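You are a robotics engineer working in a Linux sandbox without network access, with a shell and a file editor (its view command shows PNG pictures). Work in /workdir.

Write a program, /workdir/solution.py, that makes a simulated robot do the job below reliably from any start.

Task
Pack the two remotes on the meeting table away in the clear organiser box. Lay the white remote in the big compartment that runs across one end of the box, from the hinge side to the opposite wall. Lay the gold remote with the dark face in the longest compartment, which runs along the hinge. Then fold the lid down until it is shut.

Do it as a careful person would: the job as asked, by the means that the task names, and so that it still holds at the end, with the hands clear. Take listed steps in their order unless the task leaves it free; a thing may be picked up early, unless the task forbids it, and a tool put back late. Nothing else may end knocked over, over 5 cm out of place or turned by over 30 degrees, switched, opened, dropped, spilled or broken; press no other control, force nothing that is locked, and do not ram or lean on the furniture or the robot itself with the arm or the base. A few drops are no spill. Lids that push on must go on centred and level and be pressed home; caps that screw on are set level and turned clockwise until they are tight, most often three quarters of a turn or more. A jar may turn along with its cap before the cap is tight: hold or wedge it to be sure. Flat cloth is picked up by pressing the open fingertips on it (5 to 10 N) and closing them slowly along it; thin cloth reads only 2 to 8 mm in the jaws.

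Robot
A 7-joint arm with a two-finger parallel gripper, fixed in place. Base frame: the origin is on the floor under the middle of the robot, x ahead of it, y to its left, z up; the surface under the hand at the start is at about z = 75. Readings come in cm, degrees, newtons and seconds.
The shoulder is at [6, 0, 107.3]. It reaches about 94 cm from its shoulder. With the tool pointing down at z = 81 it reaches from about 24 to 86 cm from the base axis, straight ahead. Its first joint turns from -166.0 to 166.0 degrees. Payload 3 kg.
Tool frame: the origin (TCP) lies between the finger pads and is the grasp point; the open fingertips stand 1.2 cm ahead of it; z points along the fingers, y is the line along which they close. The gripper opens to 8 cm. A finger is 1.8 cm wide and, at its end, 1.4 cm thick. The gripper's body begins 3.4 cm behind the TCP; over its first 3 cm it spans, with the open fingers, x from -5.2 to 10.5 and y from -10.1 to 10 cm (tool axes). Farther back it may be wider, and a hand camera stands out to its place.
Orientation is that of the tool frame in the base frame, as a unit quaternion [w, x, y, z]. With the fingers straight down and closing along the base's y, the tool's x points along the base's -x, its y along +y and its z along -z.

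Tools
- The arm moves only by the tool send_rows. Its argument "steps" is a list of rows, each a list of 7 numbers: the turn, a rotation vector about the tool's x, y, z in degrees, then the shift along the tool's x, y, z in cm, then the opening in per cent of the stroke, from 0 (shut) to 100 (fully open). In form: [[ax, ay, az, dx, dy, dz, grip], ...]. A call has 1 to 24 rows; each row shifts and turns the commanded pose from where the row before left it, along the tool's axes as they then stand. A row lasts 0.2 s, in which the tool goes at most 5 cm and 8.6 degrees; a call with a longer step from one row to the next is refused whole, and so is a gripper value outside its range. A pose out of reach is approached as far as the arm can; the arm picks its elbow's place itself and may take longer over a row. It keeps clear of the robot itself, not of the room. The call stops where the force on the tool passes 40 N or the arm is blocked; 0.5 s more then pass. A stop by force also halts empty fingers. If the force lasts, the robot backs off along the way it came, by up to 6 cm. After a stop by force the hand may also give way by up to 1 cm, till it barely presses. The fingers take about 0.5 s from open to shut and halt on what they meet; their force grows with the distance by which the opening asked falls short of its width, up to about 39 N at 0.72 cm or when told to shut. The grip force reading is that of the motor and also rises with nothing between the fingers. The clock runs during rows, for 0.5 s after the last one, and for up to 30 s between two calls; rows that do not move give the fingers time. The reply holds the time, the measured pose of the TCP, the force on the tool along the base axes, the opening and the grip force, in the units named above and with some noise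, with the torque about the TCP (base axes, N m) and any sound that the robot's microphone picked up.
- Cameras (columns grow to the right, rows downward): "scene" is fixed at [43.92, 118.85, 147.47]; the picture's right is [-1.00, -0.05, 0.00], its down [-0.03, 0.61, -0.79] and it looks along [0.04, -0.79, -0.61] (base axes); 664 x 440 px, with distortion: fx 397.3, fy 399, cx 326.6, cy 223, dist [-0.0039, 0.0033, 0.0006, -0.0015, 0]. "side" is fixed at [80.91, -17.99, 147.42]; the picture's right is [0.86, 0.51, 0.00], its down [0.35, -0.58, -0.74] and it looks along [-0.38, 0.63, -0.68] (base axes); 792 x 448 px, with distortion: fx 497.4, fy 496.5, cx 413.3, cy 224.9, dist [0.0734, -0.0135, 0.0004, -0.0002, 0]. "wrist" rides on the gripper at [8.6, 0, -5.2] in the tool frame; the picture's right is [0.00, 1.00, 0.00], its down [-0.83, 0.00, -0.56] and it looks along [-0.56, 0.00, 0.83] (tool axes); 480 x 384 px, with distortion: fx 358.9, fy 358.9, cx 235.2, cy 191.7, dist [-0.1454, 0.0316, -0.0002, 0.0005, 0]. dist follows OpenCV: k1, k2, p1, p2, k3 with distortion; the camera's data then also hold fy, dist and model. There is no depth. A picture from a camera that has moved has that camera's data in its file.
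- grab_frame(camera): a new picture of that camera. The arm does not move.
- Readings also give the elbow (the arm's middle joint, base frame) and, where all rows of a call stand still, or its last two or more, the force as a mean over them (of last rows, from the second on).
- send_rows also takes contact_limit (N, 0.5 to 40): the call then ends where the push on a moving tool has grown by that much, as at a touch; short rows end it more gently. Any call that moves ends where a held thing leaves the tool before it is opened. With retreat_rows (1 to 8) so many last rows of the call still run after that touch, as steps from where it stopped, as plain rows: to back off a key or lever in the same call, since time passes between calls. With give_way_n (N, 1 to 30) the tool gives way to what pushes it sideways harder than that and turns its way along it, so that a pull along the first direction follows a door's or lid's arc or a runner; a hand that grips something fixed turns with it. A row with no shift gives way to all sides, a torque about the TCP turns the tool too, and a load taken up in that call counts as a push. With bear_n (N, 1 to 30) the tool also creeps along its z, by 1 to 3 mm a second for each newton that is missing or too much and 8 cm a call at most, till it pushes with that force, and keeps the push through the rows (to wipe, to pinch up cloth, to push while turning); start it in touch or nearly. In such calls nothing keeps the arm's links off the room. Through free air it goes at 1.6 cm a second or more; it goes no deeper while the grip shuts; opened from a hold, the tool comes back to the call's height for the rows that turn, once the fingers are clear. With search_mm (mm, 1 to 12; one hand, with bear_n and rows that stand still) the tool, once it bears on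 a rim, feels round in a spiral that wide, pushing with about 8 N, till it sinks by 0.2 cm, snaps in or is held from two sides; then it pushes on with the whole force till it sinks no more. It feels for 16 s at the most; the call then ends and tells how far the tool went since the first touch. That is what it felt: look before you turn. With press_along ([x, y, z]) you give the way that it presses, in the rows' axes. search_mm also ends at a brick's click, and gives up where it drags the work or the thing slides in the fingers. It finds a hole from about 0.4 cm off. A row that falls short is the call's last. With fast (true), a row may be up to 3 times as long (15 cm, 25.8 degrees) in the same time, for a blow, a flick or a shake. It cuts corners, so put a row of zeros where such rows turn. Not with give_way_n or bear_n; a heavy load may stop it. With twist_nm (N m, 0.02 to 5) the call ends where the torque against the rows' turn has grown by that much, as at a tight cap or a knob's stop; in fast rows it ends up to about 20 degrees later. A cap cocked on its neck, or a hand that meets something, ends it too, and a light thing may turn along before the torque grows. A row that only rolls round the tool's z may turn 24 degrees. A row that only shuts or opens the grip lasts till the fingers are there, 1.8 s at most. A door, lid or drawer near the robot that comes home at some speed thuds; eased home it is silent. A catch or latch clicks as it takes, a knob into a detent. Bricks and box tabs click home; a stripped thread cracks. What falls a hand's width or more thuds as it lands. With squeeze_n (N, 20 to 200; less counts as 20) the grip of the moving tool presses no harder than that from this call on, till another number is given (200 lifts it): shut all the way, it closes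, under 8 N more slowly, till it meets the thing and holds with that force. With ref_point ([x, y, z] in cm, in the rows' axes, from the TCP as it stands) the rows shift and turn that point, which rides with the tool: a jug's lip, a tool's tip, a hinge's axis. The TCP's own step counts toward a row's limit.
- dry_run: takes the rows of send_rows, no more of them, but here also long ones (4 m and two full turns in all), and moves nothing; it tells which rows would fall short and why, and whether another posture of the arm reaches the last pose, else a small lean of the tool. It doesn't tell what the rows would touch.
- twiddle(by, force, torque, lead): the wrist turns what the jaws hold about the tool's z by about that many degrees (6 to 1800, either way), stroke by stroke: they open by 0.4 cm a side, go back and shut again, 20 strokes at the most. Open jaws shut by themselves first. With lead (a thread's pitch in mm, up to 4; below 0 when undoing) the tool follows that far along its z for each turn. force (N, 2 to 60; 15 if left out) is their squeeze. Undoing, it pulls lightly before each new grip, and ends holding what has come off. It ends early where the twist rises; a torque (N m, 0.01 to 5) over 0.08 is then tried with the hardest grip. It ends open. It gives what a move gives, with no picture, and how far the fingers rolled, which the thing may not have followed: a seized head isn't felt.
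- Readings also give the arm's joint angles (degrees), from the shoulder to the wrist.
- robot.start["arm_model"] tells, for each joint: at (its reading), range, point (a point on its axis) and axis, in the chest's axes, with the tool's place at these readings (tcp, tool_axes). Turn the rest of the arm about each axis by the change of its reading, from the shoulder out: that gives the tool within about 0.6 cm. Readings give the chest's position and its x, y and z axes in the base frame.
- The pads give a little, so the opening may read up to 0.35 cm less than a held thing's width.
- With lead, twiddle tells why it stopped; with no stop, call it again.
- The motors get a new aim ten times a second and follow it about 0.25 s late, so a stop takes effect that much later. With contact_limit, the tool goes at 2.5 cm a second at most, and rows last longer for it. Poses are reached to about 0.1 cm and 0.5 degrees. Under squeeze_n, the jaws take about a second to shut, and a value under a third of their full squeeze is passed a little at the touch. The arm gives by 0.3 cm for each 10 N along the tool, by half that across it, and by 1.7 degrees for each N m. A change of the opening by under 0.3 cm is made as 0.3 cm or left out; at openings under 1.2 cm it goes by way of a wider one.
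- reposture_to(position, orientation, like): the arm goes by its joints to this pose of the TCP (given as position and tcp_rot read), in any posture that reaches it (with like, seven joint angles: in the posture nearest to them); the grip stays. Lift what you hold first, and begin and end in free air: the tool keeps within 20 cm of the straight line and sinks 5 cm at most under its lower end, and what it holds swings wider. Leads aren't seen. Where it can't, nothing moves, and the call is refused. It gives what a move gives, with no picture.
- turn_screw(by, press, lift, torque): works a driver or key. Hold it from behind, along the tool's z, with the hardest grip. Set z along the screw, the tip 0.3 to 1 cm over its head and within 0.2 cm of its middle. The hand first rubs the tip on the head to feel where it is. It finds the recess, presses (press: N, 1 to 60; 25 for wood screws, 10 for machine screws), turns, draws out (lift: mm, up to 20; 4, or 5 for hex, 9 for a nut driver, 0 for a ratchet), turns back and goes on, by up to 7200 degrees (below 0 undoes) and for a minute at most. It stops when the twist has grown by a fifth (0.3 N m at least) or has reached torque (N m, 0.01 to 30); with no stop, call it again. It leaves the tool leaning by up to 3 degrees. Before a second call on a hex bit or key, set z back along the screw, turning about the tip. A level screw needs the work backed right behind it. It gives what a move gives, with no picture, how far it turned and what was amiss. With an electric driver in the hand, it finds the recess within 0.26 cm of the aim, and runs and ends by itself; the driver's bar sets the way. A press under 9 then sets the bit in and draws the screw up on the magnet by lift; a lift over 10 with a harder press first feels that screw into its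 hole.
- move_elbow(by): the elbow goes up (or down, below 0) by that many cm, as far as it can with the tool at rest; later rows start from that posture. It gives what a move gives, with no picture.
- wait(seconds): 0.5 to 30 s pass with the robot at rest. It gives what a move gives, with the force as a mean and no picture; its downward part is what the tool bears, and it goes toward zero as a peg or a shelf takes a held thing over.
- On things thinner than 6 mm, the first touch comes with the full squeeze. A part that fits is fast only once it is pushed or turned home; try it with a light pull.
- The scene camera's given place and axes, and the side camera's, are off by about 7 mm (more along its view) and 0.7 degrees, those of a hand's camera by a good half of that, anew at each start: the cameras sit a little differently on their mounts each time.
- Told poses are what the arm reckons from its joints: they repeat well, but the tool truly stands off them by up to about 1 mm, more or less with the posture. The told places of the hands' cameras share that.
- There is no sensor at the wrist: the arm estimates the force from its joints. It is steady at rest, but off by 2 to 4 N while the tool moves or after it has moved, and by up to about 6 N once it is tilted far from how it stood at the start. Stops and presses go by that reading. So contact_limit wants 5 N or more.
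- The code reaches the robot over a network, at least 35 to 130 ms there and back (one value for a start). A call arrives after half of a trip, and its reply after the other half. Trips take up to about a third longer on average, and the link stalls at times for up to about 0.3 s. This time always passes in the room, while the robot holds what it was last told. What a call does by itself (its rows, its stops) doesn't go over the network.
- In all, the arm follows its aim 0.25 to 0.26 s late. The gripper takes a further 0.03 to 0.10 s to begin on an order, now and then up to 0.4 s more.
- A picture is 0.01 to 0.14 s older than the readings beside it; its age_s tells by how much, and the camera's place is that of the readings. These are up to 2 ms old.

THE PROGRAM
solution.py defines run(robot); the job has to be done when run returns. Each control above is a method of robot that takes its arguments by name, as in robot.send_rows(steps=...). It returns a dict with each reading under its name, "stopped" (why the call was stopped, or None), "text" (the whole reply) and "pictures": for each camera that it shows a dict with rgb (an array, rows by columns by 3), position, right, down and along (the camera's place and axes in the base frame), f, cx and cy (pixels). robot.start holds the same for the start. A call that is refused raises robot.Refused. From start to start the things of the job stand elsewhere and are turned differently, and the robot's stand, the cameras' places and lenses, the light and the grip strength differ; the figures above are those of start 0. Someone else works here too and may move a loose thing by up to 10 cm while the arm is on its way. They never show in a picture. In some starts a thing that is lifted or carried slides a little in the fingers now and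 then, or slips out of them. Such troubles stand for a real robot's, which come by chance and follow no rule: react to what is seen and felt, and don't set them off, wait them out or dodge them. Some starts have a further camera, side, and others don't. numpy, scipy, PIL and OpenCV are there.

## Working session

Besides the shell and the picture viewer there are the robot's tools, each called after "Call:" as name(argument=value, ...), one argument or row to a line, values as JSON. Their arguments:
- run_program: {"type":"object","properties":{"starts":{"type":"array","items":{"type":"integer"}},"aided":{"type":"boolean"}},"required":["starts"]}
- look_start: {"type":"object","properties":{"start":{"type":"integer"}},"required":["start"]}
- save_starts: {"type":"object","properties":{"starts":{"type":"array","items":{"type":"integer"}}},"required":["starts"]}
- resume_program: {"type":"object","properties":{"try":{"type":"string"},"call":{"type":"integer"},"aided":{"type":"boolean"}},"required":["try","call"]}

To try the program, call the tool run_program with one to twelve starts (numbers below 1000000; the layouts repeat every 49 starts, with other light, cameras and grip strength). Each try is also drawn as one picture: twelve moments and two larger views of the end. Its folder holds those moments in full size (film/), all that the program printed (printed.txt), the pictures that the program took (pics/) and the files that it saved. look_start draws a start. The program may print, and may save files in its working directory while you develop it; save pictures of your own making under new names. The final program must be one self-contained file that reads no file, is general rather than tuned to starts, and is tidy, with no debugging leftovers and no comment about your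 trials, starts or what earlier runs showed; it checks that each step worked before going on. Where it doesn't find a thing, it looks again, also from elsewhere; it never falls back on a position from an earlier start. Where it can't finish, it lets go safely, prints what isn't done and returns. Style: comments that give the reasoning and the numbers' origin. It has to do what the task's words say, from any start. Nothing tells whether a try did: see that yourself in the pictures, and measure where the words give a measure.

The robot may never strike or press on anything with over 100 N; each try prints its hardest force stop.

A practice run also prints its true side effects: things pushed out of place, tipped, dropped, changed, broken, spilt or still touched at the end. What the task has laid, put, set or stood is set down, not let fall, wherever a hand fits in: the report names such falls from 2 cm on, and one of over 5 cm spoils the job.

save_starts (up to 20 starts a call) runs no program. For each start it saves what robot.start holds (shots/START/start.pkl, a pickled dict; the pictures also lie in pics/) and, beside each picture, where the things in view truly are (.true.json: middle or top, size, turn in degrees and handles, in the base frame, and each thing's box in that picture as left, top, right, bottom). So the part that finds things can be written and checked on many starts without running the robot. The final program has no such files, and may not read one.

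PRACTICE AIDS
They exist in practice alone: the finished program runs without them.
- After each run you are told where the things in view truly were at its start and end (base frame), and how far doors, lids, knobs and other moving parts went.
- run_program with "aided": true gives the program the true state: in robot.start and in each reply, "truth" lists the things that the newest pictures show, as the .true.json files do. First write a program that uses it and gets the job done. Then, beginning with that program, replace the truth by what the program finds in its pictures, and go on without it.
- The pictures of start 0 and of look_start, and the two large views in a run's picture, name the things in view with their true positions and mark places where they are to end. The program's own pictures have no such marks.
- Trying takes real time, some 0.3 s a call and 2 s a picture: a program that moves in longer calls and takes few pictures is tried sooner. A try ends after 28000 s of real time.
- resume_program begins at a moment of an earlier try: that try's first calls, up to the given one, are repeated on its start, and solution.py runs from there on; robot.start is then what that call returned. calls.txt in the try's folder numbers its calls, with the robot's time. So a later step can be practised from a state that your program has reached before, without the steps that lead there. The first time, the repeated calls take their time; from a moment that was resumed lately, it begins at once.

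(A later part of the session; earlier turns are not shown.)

```bash
cd /workdir; ls; ls dev; cmp solution.py dev/good_062.py && echo same; wc solution.py; diff -r dev/src dev/src_062
```

```text
dev
pics
runs
shots
solution.py
start0
base.py
boxes.pkl
build.sh
data.py
e1.py
e2.py
e3.py
e4.py
e5.py
e6.py
e7.py
e8.py
e9.py
ed.py
fix.pkl
g1.npy
good_062.py
kin.py
lay.py
lg.sh
m1.png
m2.png
m3.png
mont.py
opt1.py
opt2.py
ov1.py
pk.py
say.txt
sm.py
src
src_054
src_062
t1.py
t10.py
t11.py
t12.py
t13.py
t14.py
t15.py
t16.py
t17.py
t18.py
t19.py
t2.py
t20.py
t21.py
t22.py
t23.py
t24.py
t25.py
t26.py
t27.py
t28.py
t29.py
t3.py
t30.py
t31.py
t32.py
t33.py
t4.py
t40.py
t41.py
t42.py
t43.py
t44.py
t45.py
t46.py
t47.py
t48.py
t49.py
t5.py
t50.py
t51.py
t6.py
t60.py
t61.py
t62.py
t63.py
t7.py
t8.py
t9.py
tab.py
tail.py
unused.py
util.py
vis.py
w0.npy
x1.py
x2.py
x3.py
x4.py
x5.py
x50.py
x51.py
x6.py
x60.py
x61.py
x62.py
x7.py
x8.py
same
 1677 10294 79156 solution.py
diff -r dev/src/30_remotes.py dev/src_062/30_remotes.py
77,78c77,78
< def spot_remote(shot, remote, area, count, frame=level(0, 0, 0, 0)):
<     """Likely poses of a remote's face in an area that is level in frame, as (likeness, pose)."""
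---
> def spot_remote(shot, remote, area, count):
>     """Likely poses of a remote lying flat in the level area, as (likeness, pose)."""
86c86
<     shade, hue = (shot.sample(shot.mix(weights), frame(area)) for weights in (remote.shade, remote.hue))
---
>     shade, hue = (shot.sample(shot.mix(weights), area) for weights in (remote.shade, remote.hue))
89c89
<     fits = [fit_remote([shot], remote, frame @ end, FLAT, (0.3, 0.15))
---
>     fits = [fit_remote([shot], remote, end, FLAT, (0.3, 0.15))
150,167d149
< 
< 
< def fit_standing(shots, remote, bay):
<     """Poses in which a remote may stand on a long edge along the x of the frame bay, as fit_fallen
<     gives them.  Upright, its back mirrors the table, so that only the sticker can be relied on."""
<     area, height = sheet(np.arange(-13, 13, 0.1), np.arange(-8, 8, 0.1)), FLOOR + remote.width / 2
<     looks = (remote, remote, 0), (BACKS[remote.name], STICKER, STICKER_X)
<     for shot, across, (side, look, x) in itertools.product(shots, (-3, 0, 3), looks):
<         wall = bay @ level(0, across, height, 0)
<         wall = wall @ Pose(np.zeros(3), turn([-90 * np.sign(wall.local(shot.eye.p)[1]), 0, 0]))
<         for _, seen in spot_remote(shot, look, area, 2, wall)[:2]:
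<             ray = seen.p - shot.eye.p  # the known height tells how far along it the remote stands
<             end = turn(180 * UP * (seen.R[:, 0] @ wall.R[:, 0] < 0))
<             guess = Pose(shot.eye.p + ray * (height - shot.eye.p[2]) / ray[2], wall.R @ end)
<             likeness, pose = fit_remote([shot], look, guess, GRIPPED, (0.15, 0.1))
<             log('     standing', look.name, across, likeness, bay.local(pose.p), pose.yaw - bay.yaw)
<             if likeness > 0.6:
<                 yield likeness, side, pose @ level(-x, 0, 0, 0)
```

```bash
cd /workdir; cat dev/src/70_job.py
```

```text
# ---------------------------------------------------------------- the job

ASTRAY = 4.0  # how far off a fixed camera's mounting errors can make it see a thing on the table


class Job:
    def __init__(self, robot):
        self.arm = Arm(robot)
        self.fixed = [name for name in robot.start["pictures"] if name != "wrist"]
        self.fix = np.zeros(6)  # the hand camera's true seat on its mount
        self.offsets = {}  # how far each fixed camera sees things from where they are
        self.doubted = None  # the box's pose when a fixed camera last showed it elsewhere
        self.views = []  # the pictures since the last move of a thing
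        self.room = None
        self.load = None  # the remote in the fingers and its pose in the tool's frame
        self.taken_at = None  # the tool's pose when it gripped the load
        self.gripped = None  # a picture of the load at that time, and its pose then
        self.exit = []  # the way out of the tight place that the hand is in
        self.packed = []
        self.shut = False
        self.swings = self.flips = 0

    # ------------------------------------------------------------ moving and looking

    def route(self, start, end, opening, load=None):
        return plan_route(self.room, start, end, opening, *(load or ()))

    def clear_way(self, end):
        way = self.route(self.arm.tool, end, self.arm.opening, self.load)
        return way if way and self.arm.can(way) else None

    def go(self, end):
        """Take the hand, and what it holds, to a pose by a clear way."""
        way = self.clear_way(end)
        if way is None:  # the arm may have worked itself up against its joints' ends
            self.untwist()
            way = self.clear_way(end)
        if way is None:
            raise Mishap("there is no clear way for the hand")
        # The last leg into a tight place is crept, as a brush at speed would send the lid over.
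        tight = self.room.clearance(stack([end]), self.arm.opening, *(self.load or ()))[0] < ROOMY
        self.arm.move(way[:-1] if tight else way, 3.0 if self.load else 4.0)
        if tight:
            self.arm.move([end], 1.0)

    def overhead(self, end):
        """A move round the robot and above everything on the table, for when the box's place is not known."""
        start = self.above(self.arm.tool, max(HIGH - self.arm.tool.p[2], 0))
        swing = bearing(end.p - SHOULDER) - bearing(start.p - SHOULDER)
        turns = np.linspace(0, swing, int(abs(swing) / 50) + 1, endpoint=False)
        self.arm.move([level(*SHOULDER, yaw) @ start.moved(-SHOULDER) for yaw in turns] + [end], 4.0)

    @staticmethod
    def above(tool, height=LIFT):
        return within_reach(tool.moved(height * UP))

    def over(self, tool):
        """Above a pose in the box, on a line parallel to the lid, which leans over it."""
        return tool.moved(self.room.box.R @ [-0.5, 0, LIFT])

    def back_off(self):
        way, self.exit = self.exit, []
        self.arm.move(way, 1.5)

    def reposture(self, end, like):
        """Rise into free air, and go by the joints to a pose there.

        The wrist bends only 33 degrees backwards.  Where it has come to work on that side,
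        the hand can rise only if it leans outwards, in line with the forearm.
        """
        tool = self.arm.tool
        outward = unit((tool.p - SHOULDER) * [1, 1, 0])
        shifts = grid([0, -15], [0, -20, 20], [max(ALOFT - tool.p[2], 0)]) @ self.room.box.R.T
        pointings = (tool.R[:, 2], unit(outward - UP), unit(2 * outward - UP), -UP)
        tops = (within_reach(aimed(tool.p + shift, z, heading(tool) + roll))
                for roll, shift, z in itertools.product((0, -60, 60), shifts, pointings))
        way = next(filter(None, map(self.clear_way, tops)), None)
        if way is None:
            raise Mishap("the hand cannot get up into free air")
        self.arm.move(way, 4.0)
        self.arm.reposture(end, like)

    def untwist(self):
        """Undo the arm's drift from its plain posture, which costs reach and is not allowed for in plans."""
        place = (SHOULDER + 45 * unit((self.arm.tool.p - SHOULDER) * [1, 1, 0])) * [1, 1, 0] + ALOFT * UP
        self.reposture(aimed(place, -UP, 45), plain_posture(aimed(place, -UP, 45)))

    def look(self):
        self.views.append(self.arm.shot("wrist").correct(self.fix))
        return self.views[-1]

    def fixed_shots(self):
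        shots = [self.arm.shot(name) for name in self.fixed]
        for name, shot in zip(self.fixed, shots):
            shot.eye = shot.eye.moved(-self.offsets.get(name, np.zeros(3)))
        self.views += shots
        return shots

    @staticmethod
    def view(target, roll, back=8):
        """A pose above the lid's height whose camera has the target well in view."""
        tool = aimed(np.array([*target[:2], HIGH]), -UP, roll)
        return within_reach(tool.moved(back * tool.R[:, 0]))

    def box_view(self, box, swing=0):
        """The camera stays before the lid, which would hide the box."""
        toward = wrap(bearing(SHOULDER - box.p) - box.yaw - 180)
        return self.view(box([-1, 0, 0]), np.clip(toward + swing, -88, 88) - toward, 12)

    # ------------------------------------------------------------ the box

    def survey(self):
        """Find the box roughly, then exactly from three sides, which calibrates the hand camera."""
        self.arm.open(8)
        fixed = {name: self.arm.shot(name) for name in self.fixed}
        guesses = [pose for _, pose in sorted(sum(map(spot_box, fixed.values()), []), key=lambda guess: -guess[0])]
        sweep = [level(0, 0, 0, yaw) @ level(62, 0, 0, 0) for yaw in (0, 30, 60, 90, -30, -60, -90)]
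        for guess in guesses[:3] + sweep:
            if not 35 < np.linalg.norm((guess.p - SHOULDER)[:2]) < 90:
                continue
            self.overhead(self.box_view(guess))
            shots = [self.look()]
            box, _, met = fit_box(shots, spot_box(shots[0], guess)[0][1], self.fix, calibrate=True)
            if met < 0.45:
                continue
            for swing in (-80, 80):
                self.overhead(self.box_view(box, swing))
                shots.append(self.look())
            box, fix, met = fit_box(shots, box, self.fix, calibrate=True)
            if met > 0.5:
                self.room = self.room or Room(box, STANDING)
                self.room.box, self.fix = box, fix
                for name, shot in fixed.items():
                    close = [pose.p - box.p for _, pose in spot_box(shot, box) if pose.apart(box)[0] < ASTRAY]
                    self.offsets[name] = close[0] if close else np.zeros(3)
                return
        raise GiveUp("the box was not found")

    def refit_box(self, shot):
        """Follow the light box, which any touch may have shifted."""
        for guess in (lambda: self.room.box, lambda: spot_box(shot, self.room.box)[0][1]):
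            box, _, met = fit_box([shot], guess(), self.fix)
            log('   met', met, box.p, box.yaw)
            if met > 0.4:
                self.room.box = box
                return True
        return False

    def check_box(self):
        """Make sure that no fixed camera shows the box elsewhere, for when the hand camera cannot see it."""
        if self.doubted and self.doubted.apart(self.room.box)[0] < 1:
            return  # the hand camera has since proved the fixed ones wrong
        for shot in self.fixed_shots():
            area, score, _ = scan_box(shot, self.room.box)
            # A wall's foot shows up to 2.5 from its rim, and may pass for it.  A hidden box scores under 0.7.
            here = score[np.linalg.norm(area - self.room.box.p, axis=-1) < 2.5].max()
            log('   boxcheck', score.max(), here)
            if score.max() > 0.8 and here < 0.85 * score.max():
                self.doubted = self.room.box
                raise Mishap("the box has been moved")

    def inspect(self):
        """See where the box stands now, whether its lid is down, and what lies in its place."""
        self.views = []
        if self.arm.twisted:
            self.untwist()
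        self.go(self.box_view(self.room.box))
        self.arm.open(8)
        shot = self.look()
        if not self.refit_box(shot):
            self.survey()
            self.overhead(self.box_view(self.room.box))
            shot = self.look()
        # The label rises 0.3 for each degree that the lid stays open.
        label = self.room.box @ LABEL_SHUT
        likeness, seen = max((fit_remote([shot], LABEL, label.moved(rise * UP), [0, 2]) for rise in range(4)),
                             key=lambda fit: fit[0])
        log('   label', likeness, label.local(seen.p))
        self.room.lid = FOLDED if likeness > 0.55 else FALLEN if lid_has_fallen(shot, self.room.box) else STANDING
        log('   lid seen', self.room.lid)
        self.shut = self.room.lid == FOLDED and seen.p[2] - label.p[2] < 0.5
        if self.room.lid != FOLDED:
            self.packed = [remote for remote in (WHITE, GOLD) if self.in_place(remote, shot)]

    def in_place(self, remote, shot):
        """Whether a remote shows lying on the floor of its compartment."""
        xs, ys = self.room.box(BAYS[remote.name][0])[:2, None] + np.arange(-20, 20, 0.2)
        likeness, pose = spot_remote(shot, remote, sheet(xs, ys, FLOOR + THICK), 3)[0]
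        log('   in place', remote.name, likeness, self.room.box.local(pose.p))
        if likeness > 0.62:
            self.room.remotes[remote.name] = pose
        return likeness > 0.62 and self.inside(remote, pose)

    def inside(self, remote, pose):
        middle, half, _ = BAYS[remote.name]
        corners = self.room.box.local(pose(remote_points(remote)))
        return outside(corners - middle, half, 0).max() < 0.6 and corners[:, 2].max() < RIM - 0.5

    # ------------------------------------------------------------ finding a remote

    def sightings(self, remote, shots):
        """Where the fixed cameras suggest that a remote lies, the likeliest first."""
        xs, ys = self.room.box.p[:2, None] + np.arange(-65, 65, 0.25)
        found = [fit for shot in shots for fit in spot_remote(shot, remote, sheet(xs, ys, FACE), 4)
                 if 15 < np.linalg.norm((fit[1].p - SHOULDER)[:2]) < 105]
        poses = [pose for _, pose in sorted(found, key=lambda fit: -fit[0])]
        return [pose for i, pose in enumerate(poses) if all(pose.apart(other)[0] > 6 for other in poses[:i])]

    def looks_at(self, place):
        """Pictures of a place, from one side after the other."""
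        for roll in (0, 75, -75, 150):
            way = self.clear_way(self.view(place, roll))
            if way:
                self.arm.move(way, 4.0)
                yield self.look()

    def examine(self, remote, near, again=True):
        """If the remote lies near there, the side of it that shows and its pose.

        One view will do for a remote that lies flat and face up; a fallen one takes two.
        """
        xs, ys = near[:2, None] + np.arange(-26, 26, 0.2)
        shots = []
        for shot in itertools.islice(self.looks_at(near), 2):
            shots.append(shot)
            if len(shots) == 1:
                likeness, pose = spot_remote(shot, remote, sheet(xs, ys, FACE), 3)[0]
                log('   examine', remote.name, likeness, self.room.box.local(pose.p))
                if likeness > 0.75 and self.on_table(remote, pose):
                    return remote, pose
        fits = list(fit_fallen(shots, remote, sheet(xs, ys)))
        for other in self.packed:  # its keys might pass for the sticker
            fits = [fit for fit in fits if fit[1] is remote or fit[2].apart(self.room.remotes[other.name])[0] > 8]
        if not fits:
            return None
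        _, side, pose = max(fits, key=lambda fit: fit[0])
        log('   examine free', remote.name, _, (self.room.box.local(pose.p), pose.R[2]), 'BACK' * (side is not remote))
        if np.linalg.norm((pose.p - near)[:2]) > 12 and again:  # it may have shown in one view only
            return self.examine(remote, pose.p, again=False)
        if self.on_table(remote, pose):
            pose = fit_remote(shots, side, level(*pose.p[:2], FACE, pose.yaw), FLAT)[1]
        return side, pose

    def on_table(self, remote, pose):
        body = self.room.box.local(pose(remote_points(remote)))
        return body[:, 2].max() < FACE + 1.5 and outside(body - BOX_MIDDLE, BOX_HALF, 2).min() > -0.7

    def find(self, remote):
        """Look where the remote was last, where the fixed cameras suggest, then all round the box."""
        shots = self.fixed_shots()
        guesses = {other.name: self.sightings(other, shots) for other in (WHITE, GOLD) if other not in self.packed}
        places = [pose.p for pose in guesses[remote.name][:3]]
        if remote.name in self.room.remotes:
            places.insert(0, self.room.remotes[remote.name].p)
        self.room.remotes.update({name: poses[0] for name, poses in guesses.items() if poses})
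        places += list(self.room.box(grid([-20, 0, 20], [10, 35, -15], [0])))
        for i, place in enumerate(places):
            if all(np.linalg.norm((place - other)[:2]) > 6 for other in places[:i]):
                found = self.examine(remote, place)
                if found:
                    self.room.remotes[remote.name] = found[1]
                    return found
        raise GiveUp(f"the {remote.name} remote was not found")

    # ------------------------------------------------------------ handling a remote

    def hover(self, remote, pose, tool, opening):
        """A stop on the roomiest way down to a pose at a remote, if possible with most of it in view."""
        backed, box = tool.moved(-9 * tool.R[:, 2]), self.room.box
        off_lid = 3 * box.R[:, 0] * np.sign(box.local(tool.p)[0] - HINGE[0])
        middled = backed.moved((pose.p - tool.p) * 0.6)
        options = []
        for stop in map(within_reach, (middled, middled.moved(off_lid), backed, tool.moved(9 * UP))):
            way = fill([stop, stop, self.above(tool, 3), tool], 0.5, 4)
            gaps = self.room.clearance(stack(way), opening, remote)
            if gaps.min() > 0.2:
                options.append((round(np.minimum(gaps[:10], 1).mean(), 1), stop))
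        return max(options, key=lambda option: option[0], default=(0, None))[1]

    def way_to(self, remote, pose, tool, opening):
        """The way from here down to a pose at a remote, if it is clear and in reach."""
        stop = self.hover(remote, pose, tool, opening)
        way = stop and self.route(self.arm.tool, stop, opening)
        return way + [tool] if way and self.arm.can(way + [tool]) else None

    def approach(self, remote, pose, tool, opening):
        """Stop above a remote for a last look, in case it has been moved; correct tool by it."""
        self.arm.open(max(opening, remote.width))
        self.go(self.hover(remote, pose, tool, opening))
        likeness, seen = fit_remote([self.look()], remote, pose, FLAT)
        shift, twist = seen.apart(pose)
        log('   close look', likeness, shift, twist)
        if likeness < 0.42 or shift > 0.9 or twist > 3:
            raise Mishap(f"the {remote.name} remote is no longer where it was")
        tool = seen @ pose.inverse() @ tool
        self.exit = [self.above(tool)]
        return seen, tool

    def take(self, remote, pose, grip):
        arm = self.arm
        pose, tool = self.approach(remote, pose, grip.tool, grip.opening)
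        arm.move([self.above(tool, 3)], 1.5)
        if arm.feel(tool) > 0.35:
            raise Mishap("the fingers met something on their way down")
        arm.open(0)
        if abs(arm.opening - remote.width + 0.1) > 0.35:
            arm.open(grip.opening)
            raise Mishap(f"the fingers did not close squarely on the {remote.name} remote")
        shot = self.look()
        self.taken_at = arm.tool_at(shot)
        held = settled(self.taken_at.inverse() @ pose)
        self.load, self.gripped = (remote, held), (shot, self.taken_at @ held)
        log('   grip', grip.along, grip.bite, grip.opening, held.p, 'blind' if grip.blind else '')
        self.back_off()

    def slid(self):
        """Compare the load with its picture at the grip; True if it has slid in the fingers."""
        remote, held = self.load
        shot = self.look()
        tool = self.arm.tool_at(shot)
        for droop in (0, 10, -10, 22, -22):  # about the line between the pads
            guess = tool @ Pose(np.zeros(3), turn([0, droop, 0])) @ held
            likeness, pose = fit_remote([shot], remote, guess, GRIPPED, (0.3, 0.1, 0.04), self.gripped)
            seen = tool.inverse() @ pose
            log('   in hand', likeness, held.local(seen.p), turn_between(held.R, seen.R))
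            if likeness > 0.65:
                break
        else:
            raise Mishap(f"the {remote.name} remote has slid out of sight")
        if np.all(np.less(seen.apart(held), (0.15, 1.5))):  # the fit's own scatter stays under half of this
            return False
        self.load = remote, seen
        return True

    def let_go(self, opening):
        remote, held = self.load
        self.room.remotes[remote.name] = self.arm.tool @ held
        self.arm.open(opening, rows=3)
        self.load = None
        self.back_off()

    def set_down(self, tool, *then):
        """Lower the load on to the table, and go on from there through the poses then."""
        arm = self.arm
        self.go(self.above(tool, 4))
        self.exit = [self.above(tool)]
        arm.feel(tool)
        if then:
            early = max(arm.tool.p[2] - tool.p[2], 0)
            arm.move([pose.moved(early * UP) for pose in then], 0.8)
            self.exit = [self.above(arm.tool)]
        self.let_go(self.load[0].width + 1.2)

    def laying_from(self, start, before, remote, held):
        """A laying that the arm can reach from start, after the poses before; a half turn of the
        hand is worth 0.4 of height."""
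        layings = plan_layings(self.room, remote, held)
        for _, laying in sorted(layings, key=lambda entry: entry[0] + 0.4 * start.apart(entry[1])[1] / 180):
            carry = self.route(start, self.over(laying), remote.width, (remote, held))
            if carry and self.arm.can(before + carry + [laying]):
                log('   laying height', _)
                return laying
        return None

    def pack(self, remote, pose, grips):
        """Take a remote straight into its compartment; False if no grip allows that."""
        least = 0.75 if remote is WHITE else 1  # held nearer its middle, it could not be laid as low
        # A hand that leans over the remote has its camera too close to it to see it slide.
        for grip in [grip for grip in grips if abs(grip.along) >= least and grip.lean > -15 and not grip.blind][:12]:
            way, held = self.way_to(remote, pose, grip.tool, grip.opening), settled(grip.tool.inverse() @ pose)
            laying = way and self.laying_from(self.above(grip.tool), way, remote, held)
            if laying:
                break
        else:
            return False
        self.take(remote, pose, grip)
        self.check_box()
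        arrived = False
        for _ in range(6):
            if self.slid():
                laying = self.laying_from(self.arm.tool, [], *self.load)
                if laying is None:
                    raise Mishap(f"the {remote.name} remote slid too far in the fingers")
            elif arrived:
                break
            self.go(self.over(laying))
            arrived = True
        self.exit = [self.over(laying)]
        if self.arm.feel(laying) > 0.8 or fall(self.arm.tool @ self.load[1]) > 4.5:
            raise Mishap("the hand met something above the compartment")
        self.let_go(remote.width + RELEASE)
        return True

    def stage(self, remote, pose, grips, flip=False):
        """Carry a remote to where it can be gripped well; False if it cannot be taken."""
        wood = Wood(self.views, self.room.box)
        for grip in grips[:12]:
            way, held = self.way_to(remote, pose, grip.tool, grip.opening), settled(grip.tool.inverse() @ pose)
            ending = plan_flip(remote, held) if flip else [held.inverse()]
            for tools in itertools.islice(plan_staging(self.room, remote, ending, wood), 16 if way else 0):
                carry = self.route(self.above(grip.tool), self.above(tools[0], 4), remote.width, (remote, held))
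                if (carry and (not flip or self.arm.margin(way + carry + tools) > 8)
                        and self.arm.can(way + carry + tools[::3])):
                    log('   stage', flip, grip.lean, grip.along, self.room.box.local(tools[-1].p), tools[0].R[:, 2], self.arm.margin(way + carry + tools))
                    self.take(remote, pose, grip)
                    self.set_down(*tools)
                    return True
        return False

    def flip(self, back, pose, grips):
        """Turn a remote face up.  The more the hand leans back to take it, the less it must lean
        after.  It is taken by its battery cover's end, as trailing might slide the cover open."""
        self.flips += 1
        grips = [grip for grip in grips if grip.along == -1 and grip.lean >= 20 and not grip.blind]
        return self.stage(back, pose, sorted(grips, key=lambda grip: -grip.lean), flip=True)

    def slide(self, remote, pose):
        """Drag a remote by the fingertips to where it can be gripped well; False if there is no way."""
        arm = self.arm
        plans = plan_slide(self.room, remote, pose, Wood(self.views, self.room.box))
        for press, shift in itertools.islice(plans, 16):
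            way = self.way_to(remote, pose, press, 0)
            if way and arm.can(way + [press.moved(shift)]):
                break
        else:
            return False
        log('   slide', pose.local(press.p), press.R[2], self.room.box.R.T @ shift)
        pose, press = self.approach(remote, pose, press, 0)
        arm.open(0)
        arm.move([self.above(press, 1.5)], 1.5)
        if not 0.45 < arm.feel(press.moved(-1.3 * UP), 0.3) < 1.9:
            raise Mishap(f"the fingertips did not come down on the {remote.name} remote")
        arm.drag(shift)
        self.room.remotes[remote.name], self.exit = pose.moved(shift), [self.above(arm.tool)]
        self.back_off()
        return True

    def advance(self, remote):
        """Take the next step that brings a remote nearer to its compartment; False if it lies there."""
        if remote in self.packed:
            return False
        side, pose = self.find(remote)
        if self.inside(remote, pose):
            self.packed.append(remote)
            return False
        room, flat = self.room, self.on_table(remote, pose)
        grips = plan_grips(room, side, pose)
        deep = [grip for grip in grips if grip.bite > 1.1]
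        if side is not remote and self.flips < 4 and (self.flip(side, pose, deep) or self.stage(side, pose, grips)):
            return True
        if room.lid == FOLDED and flat and plan_grips(room.with_lid(STANDING), side, pose, sure=True):
            self.swing_lid(down=False)
        elif not ((self.stage if room.lid == FOLDED else self.pack)(side, pose, deep)
                  or (flat and side is remote and self.slide(remote, pose))  # a press on its back would work its keys
                  or self.stage(side, pose, grips)):
            if room.lid == FOLDED or not flat:
                raise Mishap(f"the hand cannot get at the {remote.name} remote")
            self.inspect()
            self.fold_lid()  # it bars the arm's way
        return True

    # ------------------------------------------------------------ the lid

    def begin_swing(self, swings, opening):
        """Go to the start of a way at the lid, and return that way.  Of the clear ones among swings,
        given as (rank, way), it is the highest in rank that leaves the joints 10 degrees to spare."""
        self.swings += 1
        if self.swings > 7:
            raise GiveUp("the lid does not follow the hand")
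        options = []
        for rank, swing in swings:
            top = self.above(swing[0], ALOFT - swing[0].p[2])
            hand = stack(swing)(np.r_[HOUSING, finger_points(opening)])
            if overreach(stack(swing)).max() < -1 and self.room.remote_gap(hand).min() > 0.6:
                way = self.route(top, swing[0], opening)
                if way:
                    margin, posture = self.arm.joints.best_start([top] + way + swing[1:])
                    options.append(((min(margin, 10), rank, margin), top, posture, way, swing))
        if not options:
            raise GiveUp("the lid is out of reach")
        _, top, posture, way, swing = max(options, key=lambda option: option[0])
        log('   hold', _[1], _[2], posture, swing[0].R[2])
        self.reposture(top, posture)
        self.check_box()
        if not self.arm.can(way + swing[1::2] + swing[-1:]):
            raise Mishap("the arm cannot follow the lid")
        self.arm.open(opening)
        self.arm.move(way)
        return swing

    def swing_lid(self, down):
        """Carry the lid on one finger between standing and shut."""
        arm = self.arm
        swing = self.begin_swing([(hold.lean, plan_swing(self.room.box, hold, down)) for hold in HOLDS], FORK_GAP)
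        if down:
            arm.move(swing[1:3], 1.5)
            arm.move(swing[3:-5], 0.8)
            arm.move(swing[-5:], 0.3)
        else:
            arm.move(swing[1:6], 0.3)
            arm.move(swing[6:-3], 0.8)
            arm.move(swing[-3:-1], 0.25)
            arm.move(swing[-1:], 1.0)
        self.room.lid = FOLDED if down else STANDING

    def raise_lid(self):
        """Bring the lid back from where it has fallen; slowly at the top, or it would swing on."""
        arm = self.arm
        swing = self.begin_swing([(-skew, plan_raise(self.room.box, side, skew))
                                  for side in (-1, 1) for skew in (12, 18, 24)], FORK_GAP)
        self.exit = swing[1::-1]
        if max(arm.feel(pose) for pose in swing[1:3]) > 0.5:
            raise Mishap("the fingers met something on their way under the lid")
        self.exit = []
        arm.move(swing[3:-4], 0.6)
        arm.move(swing[-4:-2], 0.15)
        arm.move(swing[-2:], 1.0)
        self.room.lid = STANDING

    def fold_lid(self):
        """Take the lid's next step towards shut."""
        if self.room.lid == FALLEN:
            self.raise_lid()
        else:
            self.swing_lid(down=True)

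    # ------------------------------------------------------------ the whole

    def recover(self):
        """After a mishap: lift the hand clear, and put back what it still holds."""
        if self.load:
            self.arm.open(0)
            if self.arm.opening < 1:
                remote, held = self.load
                self.room.remotes[remote.name], self.load = self.arm.tool @ held, None
        self.back_off()
        if self.load:
            self.set_down(self.taken_at)

    def abandon(self):
        """Leave the hand empty and clear: put its load back, or failing that straight down."""
        try:
            self.recover()
        except (Mishap, self.arm.robot.Refused):
            if self.load:
                self.exit = [self.arm.tool]
                self.arm.feel(self.arm.tool.moved((TABLE - self.arm.tool.p[2]) * UP))
                self.let_go(self.load[0].width + RELEASE)

    def undone(self):
        return [f"the {remote.name} remote is not in its compartment"
                for remote in (WHITE, GOLD) if remote not in self.packed] + ["the lid is not shut"] * (not self.shut)

    def run(self):
        self.survey()
        mishaps = 0
        for _ in range(45):
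            try:
                self.recover()
                self.inspect()
                if self.advance(WHITE) or self.advance(GOLD):
                    continue
                if self.shut:
                    return
                self.fold_lid()
            except (Mishap, self.arm.robot.Refused) as mishap:
                print("Mishap:", mishap)
                mishaps += 1
                if mishaps > 20:
                    break
        raise GiveUp("too many steps went wrong")


def run(robot):
    job = Job(robot)
    try:
        job.run()
    except (GiveUp, Mishap, robot.Refused) as why:
        print("Giving up:", why)
        with contextlib.suppress(Mishap, robot.Refused):
            job.abandon()
        print("Not done:", "; ".join(job.undone()))
```

```bash
cd /workdir; cat dev/src/00_head.py dev/src/10_shots.py dev/src/30_remotes.py
```

```text
"""Pack two remotes into the clear organiser box and fold its lid shut.

Lengths are in cm and angles in degrees.  The box frame has its origin on the
floor under the middle of the box, u from the front wall to the hinge, v along
the hinge towards the big compartment, and z as in the base frame.
"""
import contextlib
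import itertools
from collections import namedtuple

import cv2
import numpy as np
from scipy.ndimage import minimum_filter1d
from scipy.optimize import differential_evolution, least_squares
from scipy.spatial.transform import Rotation

UP = np.array([0.0, 0.0, 1.0])
TABLE = 75.0
SHOULDER = np.array([6.0, 0.0, 107.3])


class GiveUp(Exception):
    """The job cannot be carried on safely."""


class Mishap(Exception):
    """A step went wrong in a way that a new look and a new plan may mend."""


def unit(v):
    return np.asarray(v, float) / np.linalg.norm(v, axis=-1, keepdims=True)


def turn(vector):
    """Rotation matrix of a rotation vector."""
    return Rotation.from_rotvec(vector, degrees=True).as_matrix()


def tilted(yaw, pitch, roll):
    angles = np.stack(np.broadcast_arrays(yaw, pitch, roll), -1)
    return Rotation.from_euler("ZYX", angles, degrees=True).as_matrix()


def turn_between(a, b):
    """Rotation vector that takes the axes a to the axes b, in a's axes."""
    return Rotation.from_matrix(a.T @ b).as_rotvec(degrees=True)


def wrap(angle, span=360):
    return (angle + span / 2) % span - span / 2


def bearing(v):
    return np.degrees(np.arctan2(v[1], v[0]))


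class Pose(namedtuple("Pose", "p R")):
    """A frame, or a stack of frames: the origin p and the axes as the columns of R."""

    def __call__(self, points):
        origin = self.p[:, None] if self.p.ndim > 1 else self.p
        return origin + np.asarray(points, float) @ np.swapaxes(self.R, -1, -2)

    def __matmul__(self, other):
        return Pose(self.p + (self.R @ other.p[..., None])[..., 0], self.R @ other.R)

    def local(self, points):
        return (np.asarray(points, float) - self.p) @ self.R

    def inverse(self):
        return Pose(-self.p @ self.R, self.R.T)

    def moved(self, shift):
        return Pose(self.p + shift, self.R)

    def only(self, which):
        return Pose(self.p[which], self.R[which])

    def apart(self, other):
        """Distance and angle to another frame."""
        return np.linalg.norm(self.p - other.p), np.linalg.norm(turn_between(self.R, other.R))

    @property
    def yaw(self):
        return bearing(self.R[:, 0])


def stack(poses):
    return Pose(*map(np.array, zip(*poses)))


def level(x, y, z, yaw):
    return Pose(np.array([x, y, z], float), turn(yaw * UP))


def grid(*axes):
    return np.array(list(itertools.product(*axes)), float)
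# ---------------------------------------------------------------- pictures

# Mixes of red, green and blue.
LIGHT, BLUENESS, GREENNESS = np.full(3, 1 / 3), np.array([-1, 0, 1]), np.array([-1, 2, -1])


class Shot:
    """A picture with the camera that took it."""

    def __init__(self, picture):
        self.picture = picture
        self.told = Pose(np.array(picture["position"], float),
                         np.c_[picture["right"], picture["down"], picture["along"]])
        self.eye = self.told
        # Logarithms of the colours, so that contrasts do not depend on the light.
        self.tone = np.log(np.asarray(picture["rgb"], np.float32) + 8)
        self.blueness = self.mix(BLUENESS)

    def correct(self, fix):
        """Shift (fix[:3]) and turn (fix[3:]) the camera on its mount."""
        self.eye = self.told @ Pose(np.asarray(fix[:3], float), turn(fix[3:]))
        return self

    def pixels(self, points):
        """Where points show in the picture; far outside it for those out of view."""
        pic, q = self.picture, self.eye.local(points)
        x, y = np.moveaxis(q[..., :2] / np.maximum(q[..., 2:], 1e-3), -1, 0)
        k1, k2, p1, p2, k3 = pic.get("dist", np.zeros(5))
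        r2 = x * x + y * y
        gain = 1 + r2 * (k1 + r2 * (k2 + r2 * k3))
        col = pic["f"] * (x * gain + 2 * p1 * x * y + p2 * (r2 + 2 * x * x))
        row = pic.get("fy", pic["f"]) * (y * gain + 2 * p2 * x * y + p1 * (r2 + 2 * y * y))
        at = np.stack([col + pic["cx"], row + pic["cy"]], -1)
        return np.where((r2 < 1.6)[..., None], at, -1e3)  # beyond, the lens model folds back

    def mix(self, weights):
        return self.tone @ np.float32(weights)

    def soft(self, weights, place):
        """A mix without details finer than 0.04 cm at that place, which sampling would garble."""
        sigma = 0.04 * self.picture["f"] / max(np.linalg.norm(place - self.eye.p), 5)
        return cv2.GaussianBlur(self.mix(weights), (0, 0), sigma)

    def sample(self, image, points):
        """Values of image at a 2-D array of points, NaN out of view."""
        return pick(image, self.pixels(points))


def pick(image, pixels):
    return cv2.remap(image, pixels.astype(np.float32), None, cv2.INTER_LINEAR,
                     borderValue=(np.nan,) * 4)


def sheet(xs, ys, z=0.0):
    """A level array of points."""
    return np.stack(np.meshgrid(xs, ys, [z], indexing="ij"), -1)[:, :, 0]


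def smooth(image, sigma):
    """Gaussian blur that passes over NaN."""
    known = np.isfinite(image).astype(np.float32)
    total = cv2.GaussianBlur(np.nan_to_num(image), (0, 0), sigma)
    return total / np.maximum(cv2.GaussianBlur(known, (0, 0), sigma), 1e-3)


def outside(points, half, corner):
    """Signed distance of points from a rounded rectangle about the origin."""
    x, y = (np.abs(points[..., i]) - half[i] + corner for i in (0, 1))
    return beyond(x, y) - corner


def beyond(x, y):
    """Signed distance from the corner x < 0, y < 0."""
    return np.sqrt(np.maximum(x, 0) ** 2 + np.maximum(y, 0) ** 2) + np.minimum(np.maximum(x, y), 0)


def scan(area, maps, stencil, size, yaws):
    """Best score, and the yaw that gives it, of a stencil at each point of area.

    stencil(points) gives a weight array for each map; size is its radius.
    """
    step = area[1, 0, 0] - area[0, 0, 0]
    span = np.arange(-int(size / step), int(size / step) + 1) * step
    maps = [np.nan_to_num(m).astype(np.float32) for m in maps]
    best, best_yaw = np.full(area.shape[:2], -np.inf), np.zeros(area.shape[:2])
    for yaw in yaws:
        weights = stencil(level(0, 0, 0, yaw).local(sheet(span, span)))
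        score = sum(cv2.filter2D(m, -1, w.astype(np.float32), borderType=cv2.BORDER_CONSTANT)
                    for m, w in zip(maps, weights))
        best_yaw[score > best] = yaw
        best = np.maximum(best, score)
    return best, best_yaw


def peaks(area, score, yaw, count, apart):
    """The best places of a scan, as (score, pose)."""
    found, score = [], score.copy()
    for _ in range(count):
        at = np.unravel_index(score.argmax(), score.shape)
        if np.isfinite(score[at]):
            found.append((float(score[at]), level(*area[at], yaw[at])))
        score[np.linalg.norm(area - area[at], axis=-1) < apart] = -np.inf
    return found


def share(mask):
    return mask / mask.sum()
# ---------------------------------------------------------------- the remotes

# A remote's frame lies in the middle of its face: x towards the display, z out of the face.
# face lists what is printed on it, measured in averaged close views, as
# (log brightness against the table, xs, ys, half length, half width, corner radius).
# keys is the stretch of x that carries keys, which no finger may press.
# shade is the mix of colours in which the face is drawn; hue is one that sets it off from the table.
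Remote = namedtuple("Remote", "name length width keys face shade hue", defaults=(LIGHT, BLUENESS))
THICK = 1.8
FACE = TABLE + THICK
WHITE = Remote("white", 15.0, 4.9, (-4.4, 2.0), [
    (0.6, [0], [0], 7.5, 2.45, 0.8),
    (0.3, [-6.5], [0], 0.33, 1.5, 0.1),
    (-0.2, [-5.33], [1.33], 0.32, 0.32, 0),
    (0.4, [-4.0, -2.9, -1.8], [-1.27, 0, 1.27], 0.4, 0.6, 0.35),
    (0.4, [-0.5], [-0.88, 0.88], 0.42, 0.85, 0.4),
    (0.4, [1.15], [-1.5, 1.5], 0.68, 0.55, 0.5),
    (0.35, [1.15], [0], 0.78, 0.78, 0.78),
    (0.3, [4.55], [0], 1.85, 1.48, 0)])
GOLD = Remote("gold", 13.7, 4.7, (-3.8, 1.3), [
    (0.4, [0], [0], 6.85, 2.33, 0.7),
    (-0.5, [0], [0], 6.35, 1.92, 0.4),
    (-0.1, [-5.28], [0], 0.2, 1.08, 0.1),
    (0.1, [-3.41], [-0.9, 0.9], 0.34, 0.67, 0.3),
    (0.1, [-2.26, -1.31, -0.35], [-1.16, 0, 1.16], 0.3, 0.45, 0.28),
    (0.1, [0.82], [-1.16, 0, 1.16], 0.43, 0.48, 0.4),
    (-0.3, [3.83], [0], 1.77, 1.56, 0)])
# Either remote as it shows when it lies face down, with the sticker standing in for the keys.
# The gold back mirrors the lamps, so its colour has to count as much as its brightness.
STICKER_X = 2.8
BACKS = {
    "white": WHITE._replace(keys=(1.0, 4.6), face=[
        (0.55, [0], [0], 7.45, 2.4, 0.7),
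        (0.2, [3.75], [0], 0.45, 1.05, 0),
        (0.35, [2.7], [0], 0.15, 1.2, 0),
        (0.2, [1.8], [0], 0.2, 1.25, 0),
        (0.35, [-4.0], [0], 0.18, 0.2, 0.1)]),
    "gold": GOLD._replace(keys=(1.0, 4.6), shade=LIGHT + 3 * GREENNESS, hue=GREENNESS, face=[
        (0.55, [0], [0], 6.85, 2.3, 0.7),
        (0.4, [2.8], [0], 1.8, 1.55, 0),
        (0.1, [3.75], [0], 0.45, 1.05, 0),
        (0.25, [2.7], [0], 0.15, 1.2, 0),
        (0.1, [1.8], [0], 0.2, 1.25, 0)])}
# The sticker by itself: a bar code and two lines of print.
STICKER = Remote("sticker", 2.7, 2.2, None, [
    (0.5, [0], [0], 3, 3, 0),
    (0.2, [0.95], [0], 0.45, 1.05, 0),
    (0.35, [-0.1], [0], 0.15, 1.2, 0),
    (0.2, [-1.0], [0], 0.2, 1.25, 0)])
# The label on the lid is found in the same way as a remote's face.
LABEL = Remote("label", 10.7, 1.2, None, [
    (0.35, [0], [0], 5.35, 0.6, 0),
    (-0.2, [-0.05], [0], 1.9, 0.38, 0),
    (0.05, [-4.05], [0], 0.85, 0.22, 0)])
LABEL_SHUT = level(-8.0, 1.2, 81.6, 90)


def outline(remote, points):
    return outside(points, (remote.length / 2, remote.width / 2), 0.6)


def draw(remote, points, step):
    image = np.zeros(points.shape[:2], np.float32)
    for tone, xs, ys, *half, corner in remote.face:
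        for middle in grid(xs, ys, [0]):
            cover = np.clip(0.5 - outside(points - middle, half, corner) / step, 0, 1)
            image += cover * (tone - image)
    return image


def relief(image, step, grain):
    """Details from grain to 0.6 cm, clipped so that glare counts no more than print."""
    detail = np.tanh((smooth(image, grain / step) - smooth(image, 0.6 / step)) / 0.12)
    return np.where(np.isfinite(image), detail, np.nan)


def spot_remote(shot, remote, area, count, frame=level(0, 0, 0, 0)):
    """Likely poses of a remote's face in an area that is level in frame, as (likeness, pose)."""
    step = area[1, 0, 0] - area[0, 0, 0]

    def stencil(points):
        edge = outline(remote, points)
        look = relief(draw(remote, points, step), step, 0.15) * (edge < 0.6)
        return look / np.abs(look).sum(), share(edge < -0.5) - share((edge > 0.5) & (edge < 2))

    shade, hue = (shot.sample(shot.mix(weights), frame(area)) for weights in (remote.shade, remote.hue))
    maps = [relief(shade, step, 0.15), np.tanh((hue - np.nanmedian(hue)) / 0.2) * 0.3]
    score, yaw = scan(area, maps, stencil, 10, range(0, 360, 5))
    fits = [fit_remote([shot], remote, frame @ end, FLAT, (0.3, 0.15))
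            for _, pose in peaks(area, score, yaw, count, 3)
            for end in (pose, pose @ level(0, 0, 0, 180))]
    return sorted(fits, key=lambda fit: -fit[0])


# The ways a remote can be off, as shifts along and turns about its own x, y, z.
FLAT = [0, 1, 5]
GRIPPED = [0, 2, 4]
FREE = [0, 1, 2, 3, 4, 5]


def fit_remote(shots, remote, pose, free, grains=(0.3, 0.1), model=None):
    """Shift the face onto the pictures, coarse to fine: likeness (up to 1) and pose.

    The face is drawn, or else its keys are cut from model, a picture and the remote's pose
    in it; the shine on the bevels around them changes too much to be compared.
    """
    if model:
        step, shade = 0.06, LIGHT
        points = sheet(np.arange(remote.keys[0] - 0.3, remote.keys[1] + 0.3, step), np.arange(-1.8, 1.8, step))
        drawing = model[0].sample(model[0].soft(shade, model[1].p), model[1](points))
        mask = np.isfinite(drawing)
    else:
        step, shade = 0.1, remote.shade
        points = sheet(np.arange(-9, 9, step), np.arange(-4, 4, step))
        drawing, mask = draw(remote, points, step), outline(remote, points) < 0.4

    def placed(x):
        change = np.zeros(6)
        change[free] = x - 10  # kept off zero, so that the derivatives' relative steps are even
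        return pose @ Pose(change[:3], turn(change[3:] * 8))

    def misfit(x):
        face = placed(x)(points)
        seen = np.concatenate([relief(shot.sample(light, face), step, grain)[mask]
                               for shot, light in zip(shots, lights)])
        known = np.isfinite(seen)
        a, b = np.nan_to_num(seen), look * known
        return a / (np.linalg.norm(a) + 1e-6) - b / (np.linalg.norm(b) + 1e-6), known.mean()

    x, lights = np.full(len(free), 10.0), [shot.soft(shade, pose.p) for shot in shots]
    for grain in grains:
        look = np.tile(relief(drawing, step, grain)[mask], len(shots))
        x = least_squares(lambda x: misfit(x)[0], x, diff_step=0.003, max_nfev=12, ftol=1e-3,
                          bounds=(5, 15)).x
    error, shown = misfit(x)
    return (1 - error @ error / 2) * min(1, shown / 0.5), placed(x)


def fit_fallen(shots, remote, area):
    """Poses in which a remote may lie, at any tilt and either way up, as (likeness, side, pose)."""
    for side, shot, z in itertools.product((remote, BACKS[remote.name]), shots, (FACE, FACE + 3, RIM + THICK + 0.5)):
        for _, guess in spot_remote(shot, side, area + z * UP, 1):
            likeness, pose = fit_remote(shots, side, guess, FREE, (0.5, 0.3, 0.15))
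            # Other things reach 0.5 as a face.  Any long edge reaches 0.6 as a back, but 0.2 as its sticker.
            if side is remote and likeness > 0.6:
                yield likeness, side, pose
            elif side is not remote and likeness > 0.55:
                if fit_remote(shots, STICKER, pose @ level(STICKER_X, 0, 0, 0), [0, 1], [0.15])[0] > 0.4:
                    yield likeness, side, pose


def fit_standing(shots, remote, bay):
    """Poses in which a remote may stand on a long edge along the x of the frame bay, as fit_fallen
    gives them.  Upright, its back mirrors the table, so that only the sticker can be relied on."""
    area, height = sheet(np.arange(-13, 13, 0.1), np.arange(-8, 8, 0.1)), FLOOR + remote.width / 2
    looks = (remote, remote, 0), (BACKS[remote.name], STICKER, STICKER_X)
    for shot, across, (side, look, x) in itertools.product(shots, (-3, 0, 3), looks):
        wall = bay @ level(0, across, height, 0)
        wall = wall @ Pose(np.zeros(3), turn([-90 * np.sign(wall.local(shot.eye.p)[1]), 0, 0]))
        for _, seen in spot_remote(shot, look, area, 2, wall)[:2]:
            ray = seen.p - shot.eye.p  # the known height tells how far along it the remote stands
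            end = turn(180 * UP * (seen.R[:, 0] @ wall.R[:, 0] < 0))
            guess = Pose(shot.eye.p + ray * (height - shot.eye.p[2]) / ray[2], wall.R @ end)
            likeness, pose = fit_remote([shot], look, guess, GRIPPED, (0.15, 0.1))
            log('     standing', look.name, across, likeness, bay.local(pose.p), pose.yaw - bay.yaw)
            if likeness > 0.6:
                yield likeness, side, pose @ level(-x, 0, 0, 0)


class Wood:
    """A map of where some picture shows bare table around the box."""

    def __init__(self, shots, box):
        self.box, span = box, np.arange(-60, 60, 0.5)
        area, bare = box(sheet(span, span, TABLE)), np.zeros((len(span),) * 2, bool)
        for shot in shots:
            tone = shot.sample(cv2.GaussianBlur(shot.tone, (0, 0), 1), area)
            if np.isfinite(tone[80:, 60:200]).any():
                tone -= np.nanmedian(tone[80:, 60:200], axis=(0, 1))  # mostly wood, by the box and behind it
                light = tone.mean(axis=2, keepdims=True)  # shadows change this, but not the hue
                bare |= (np.abs(tone - light).max(axis=2) < 0.08) & (np.abs(light[..., 0]) < 0.5)
        self.bare = cv2.erode(bare.astype(np.uint8), np.ones((5, 5), np.uint8)) > 0

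    def doubt(self, points):
        """The share of points that are not known to have 1 cm of bare table around them."""
        u, v = np.clip(self.box.local(points)[..., :2] * 2 + 120, 0, 239).astype(int).reshape(-1, 2).T
        return 1 - self.bare[u, v].mean()
```

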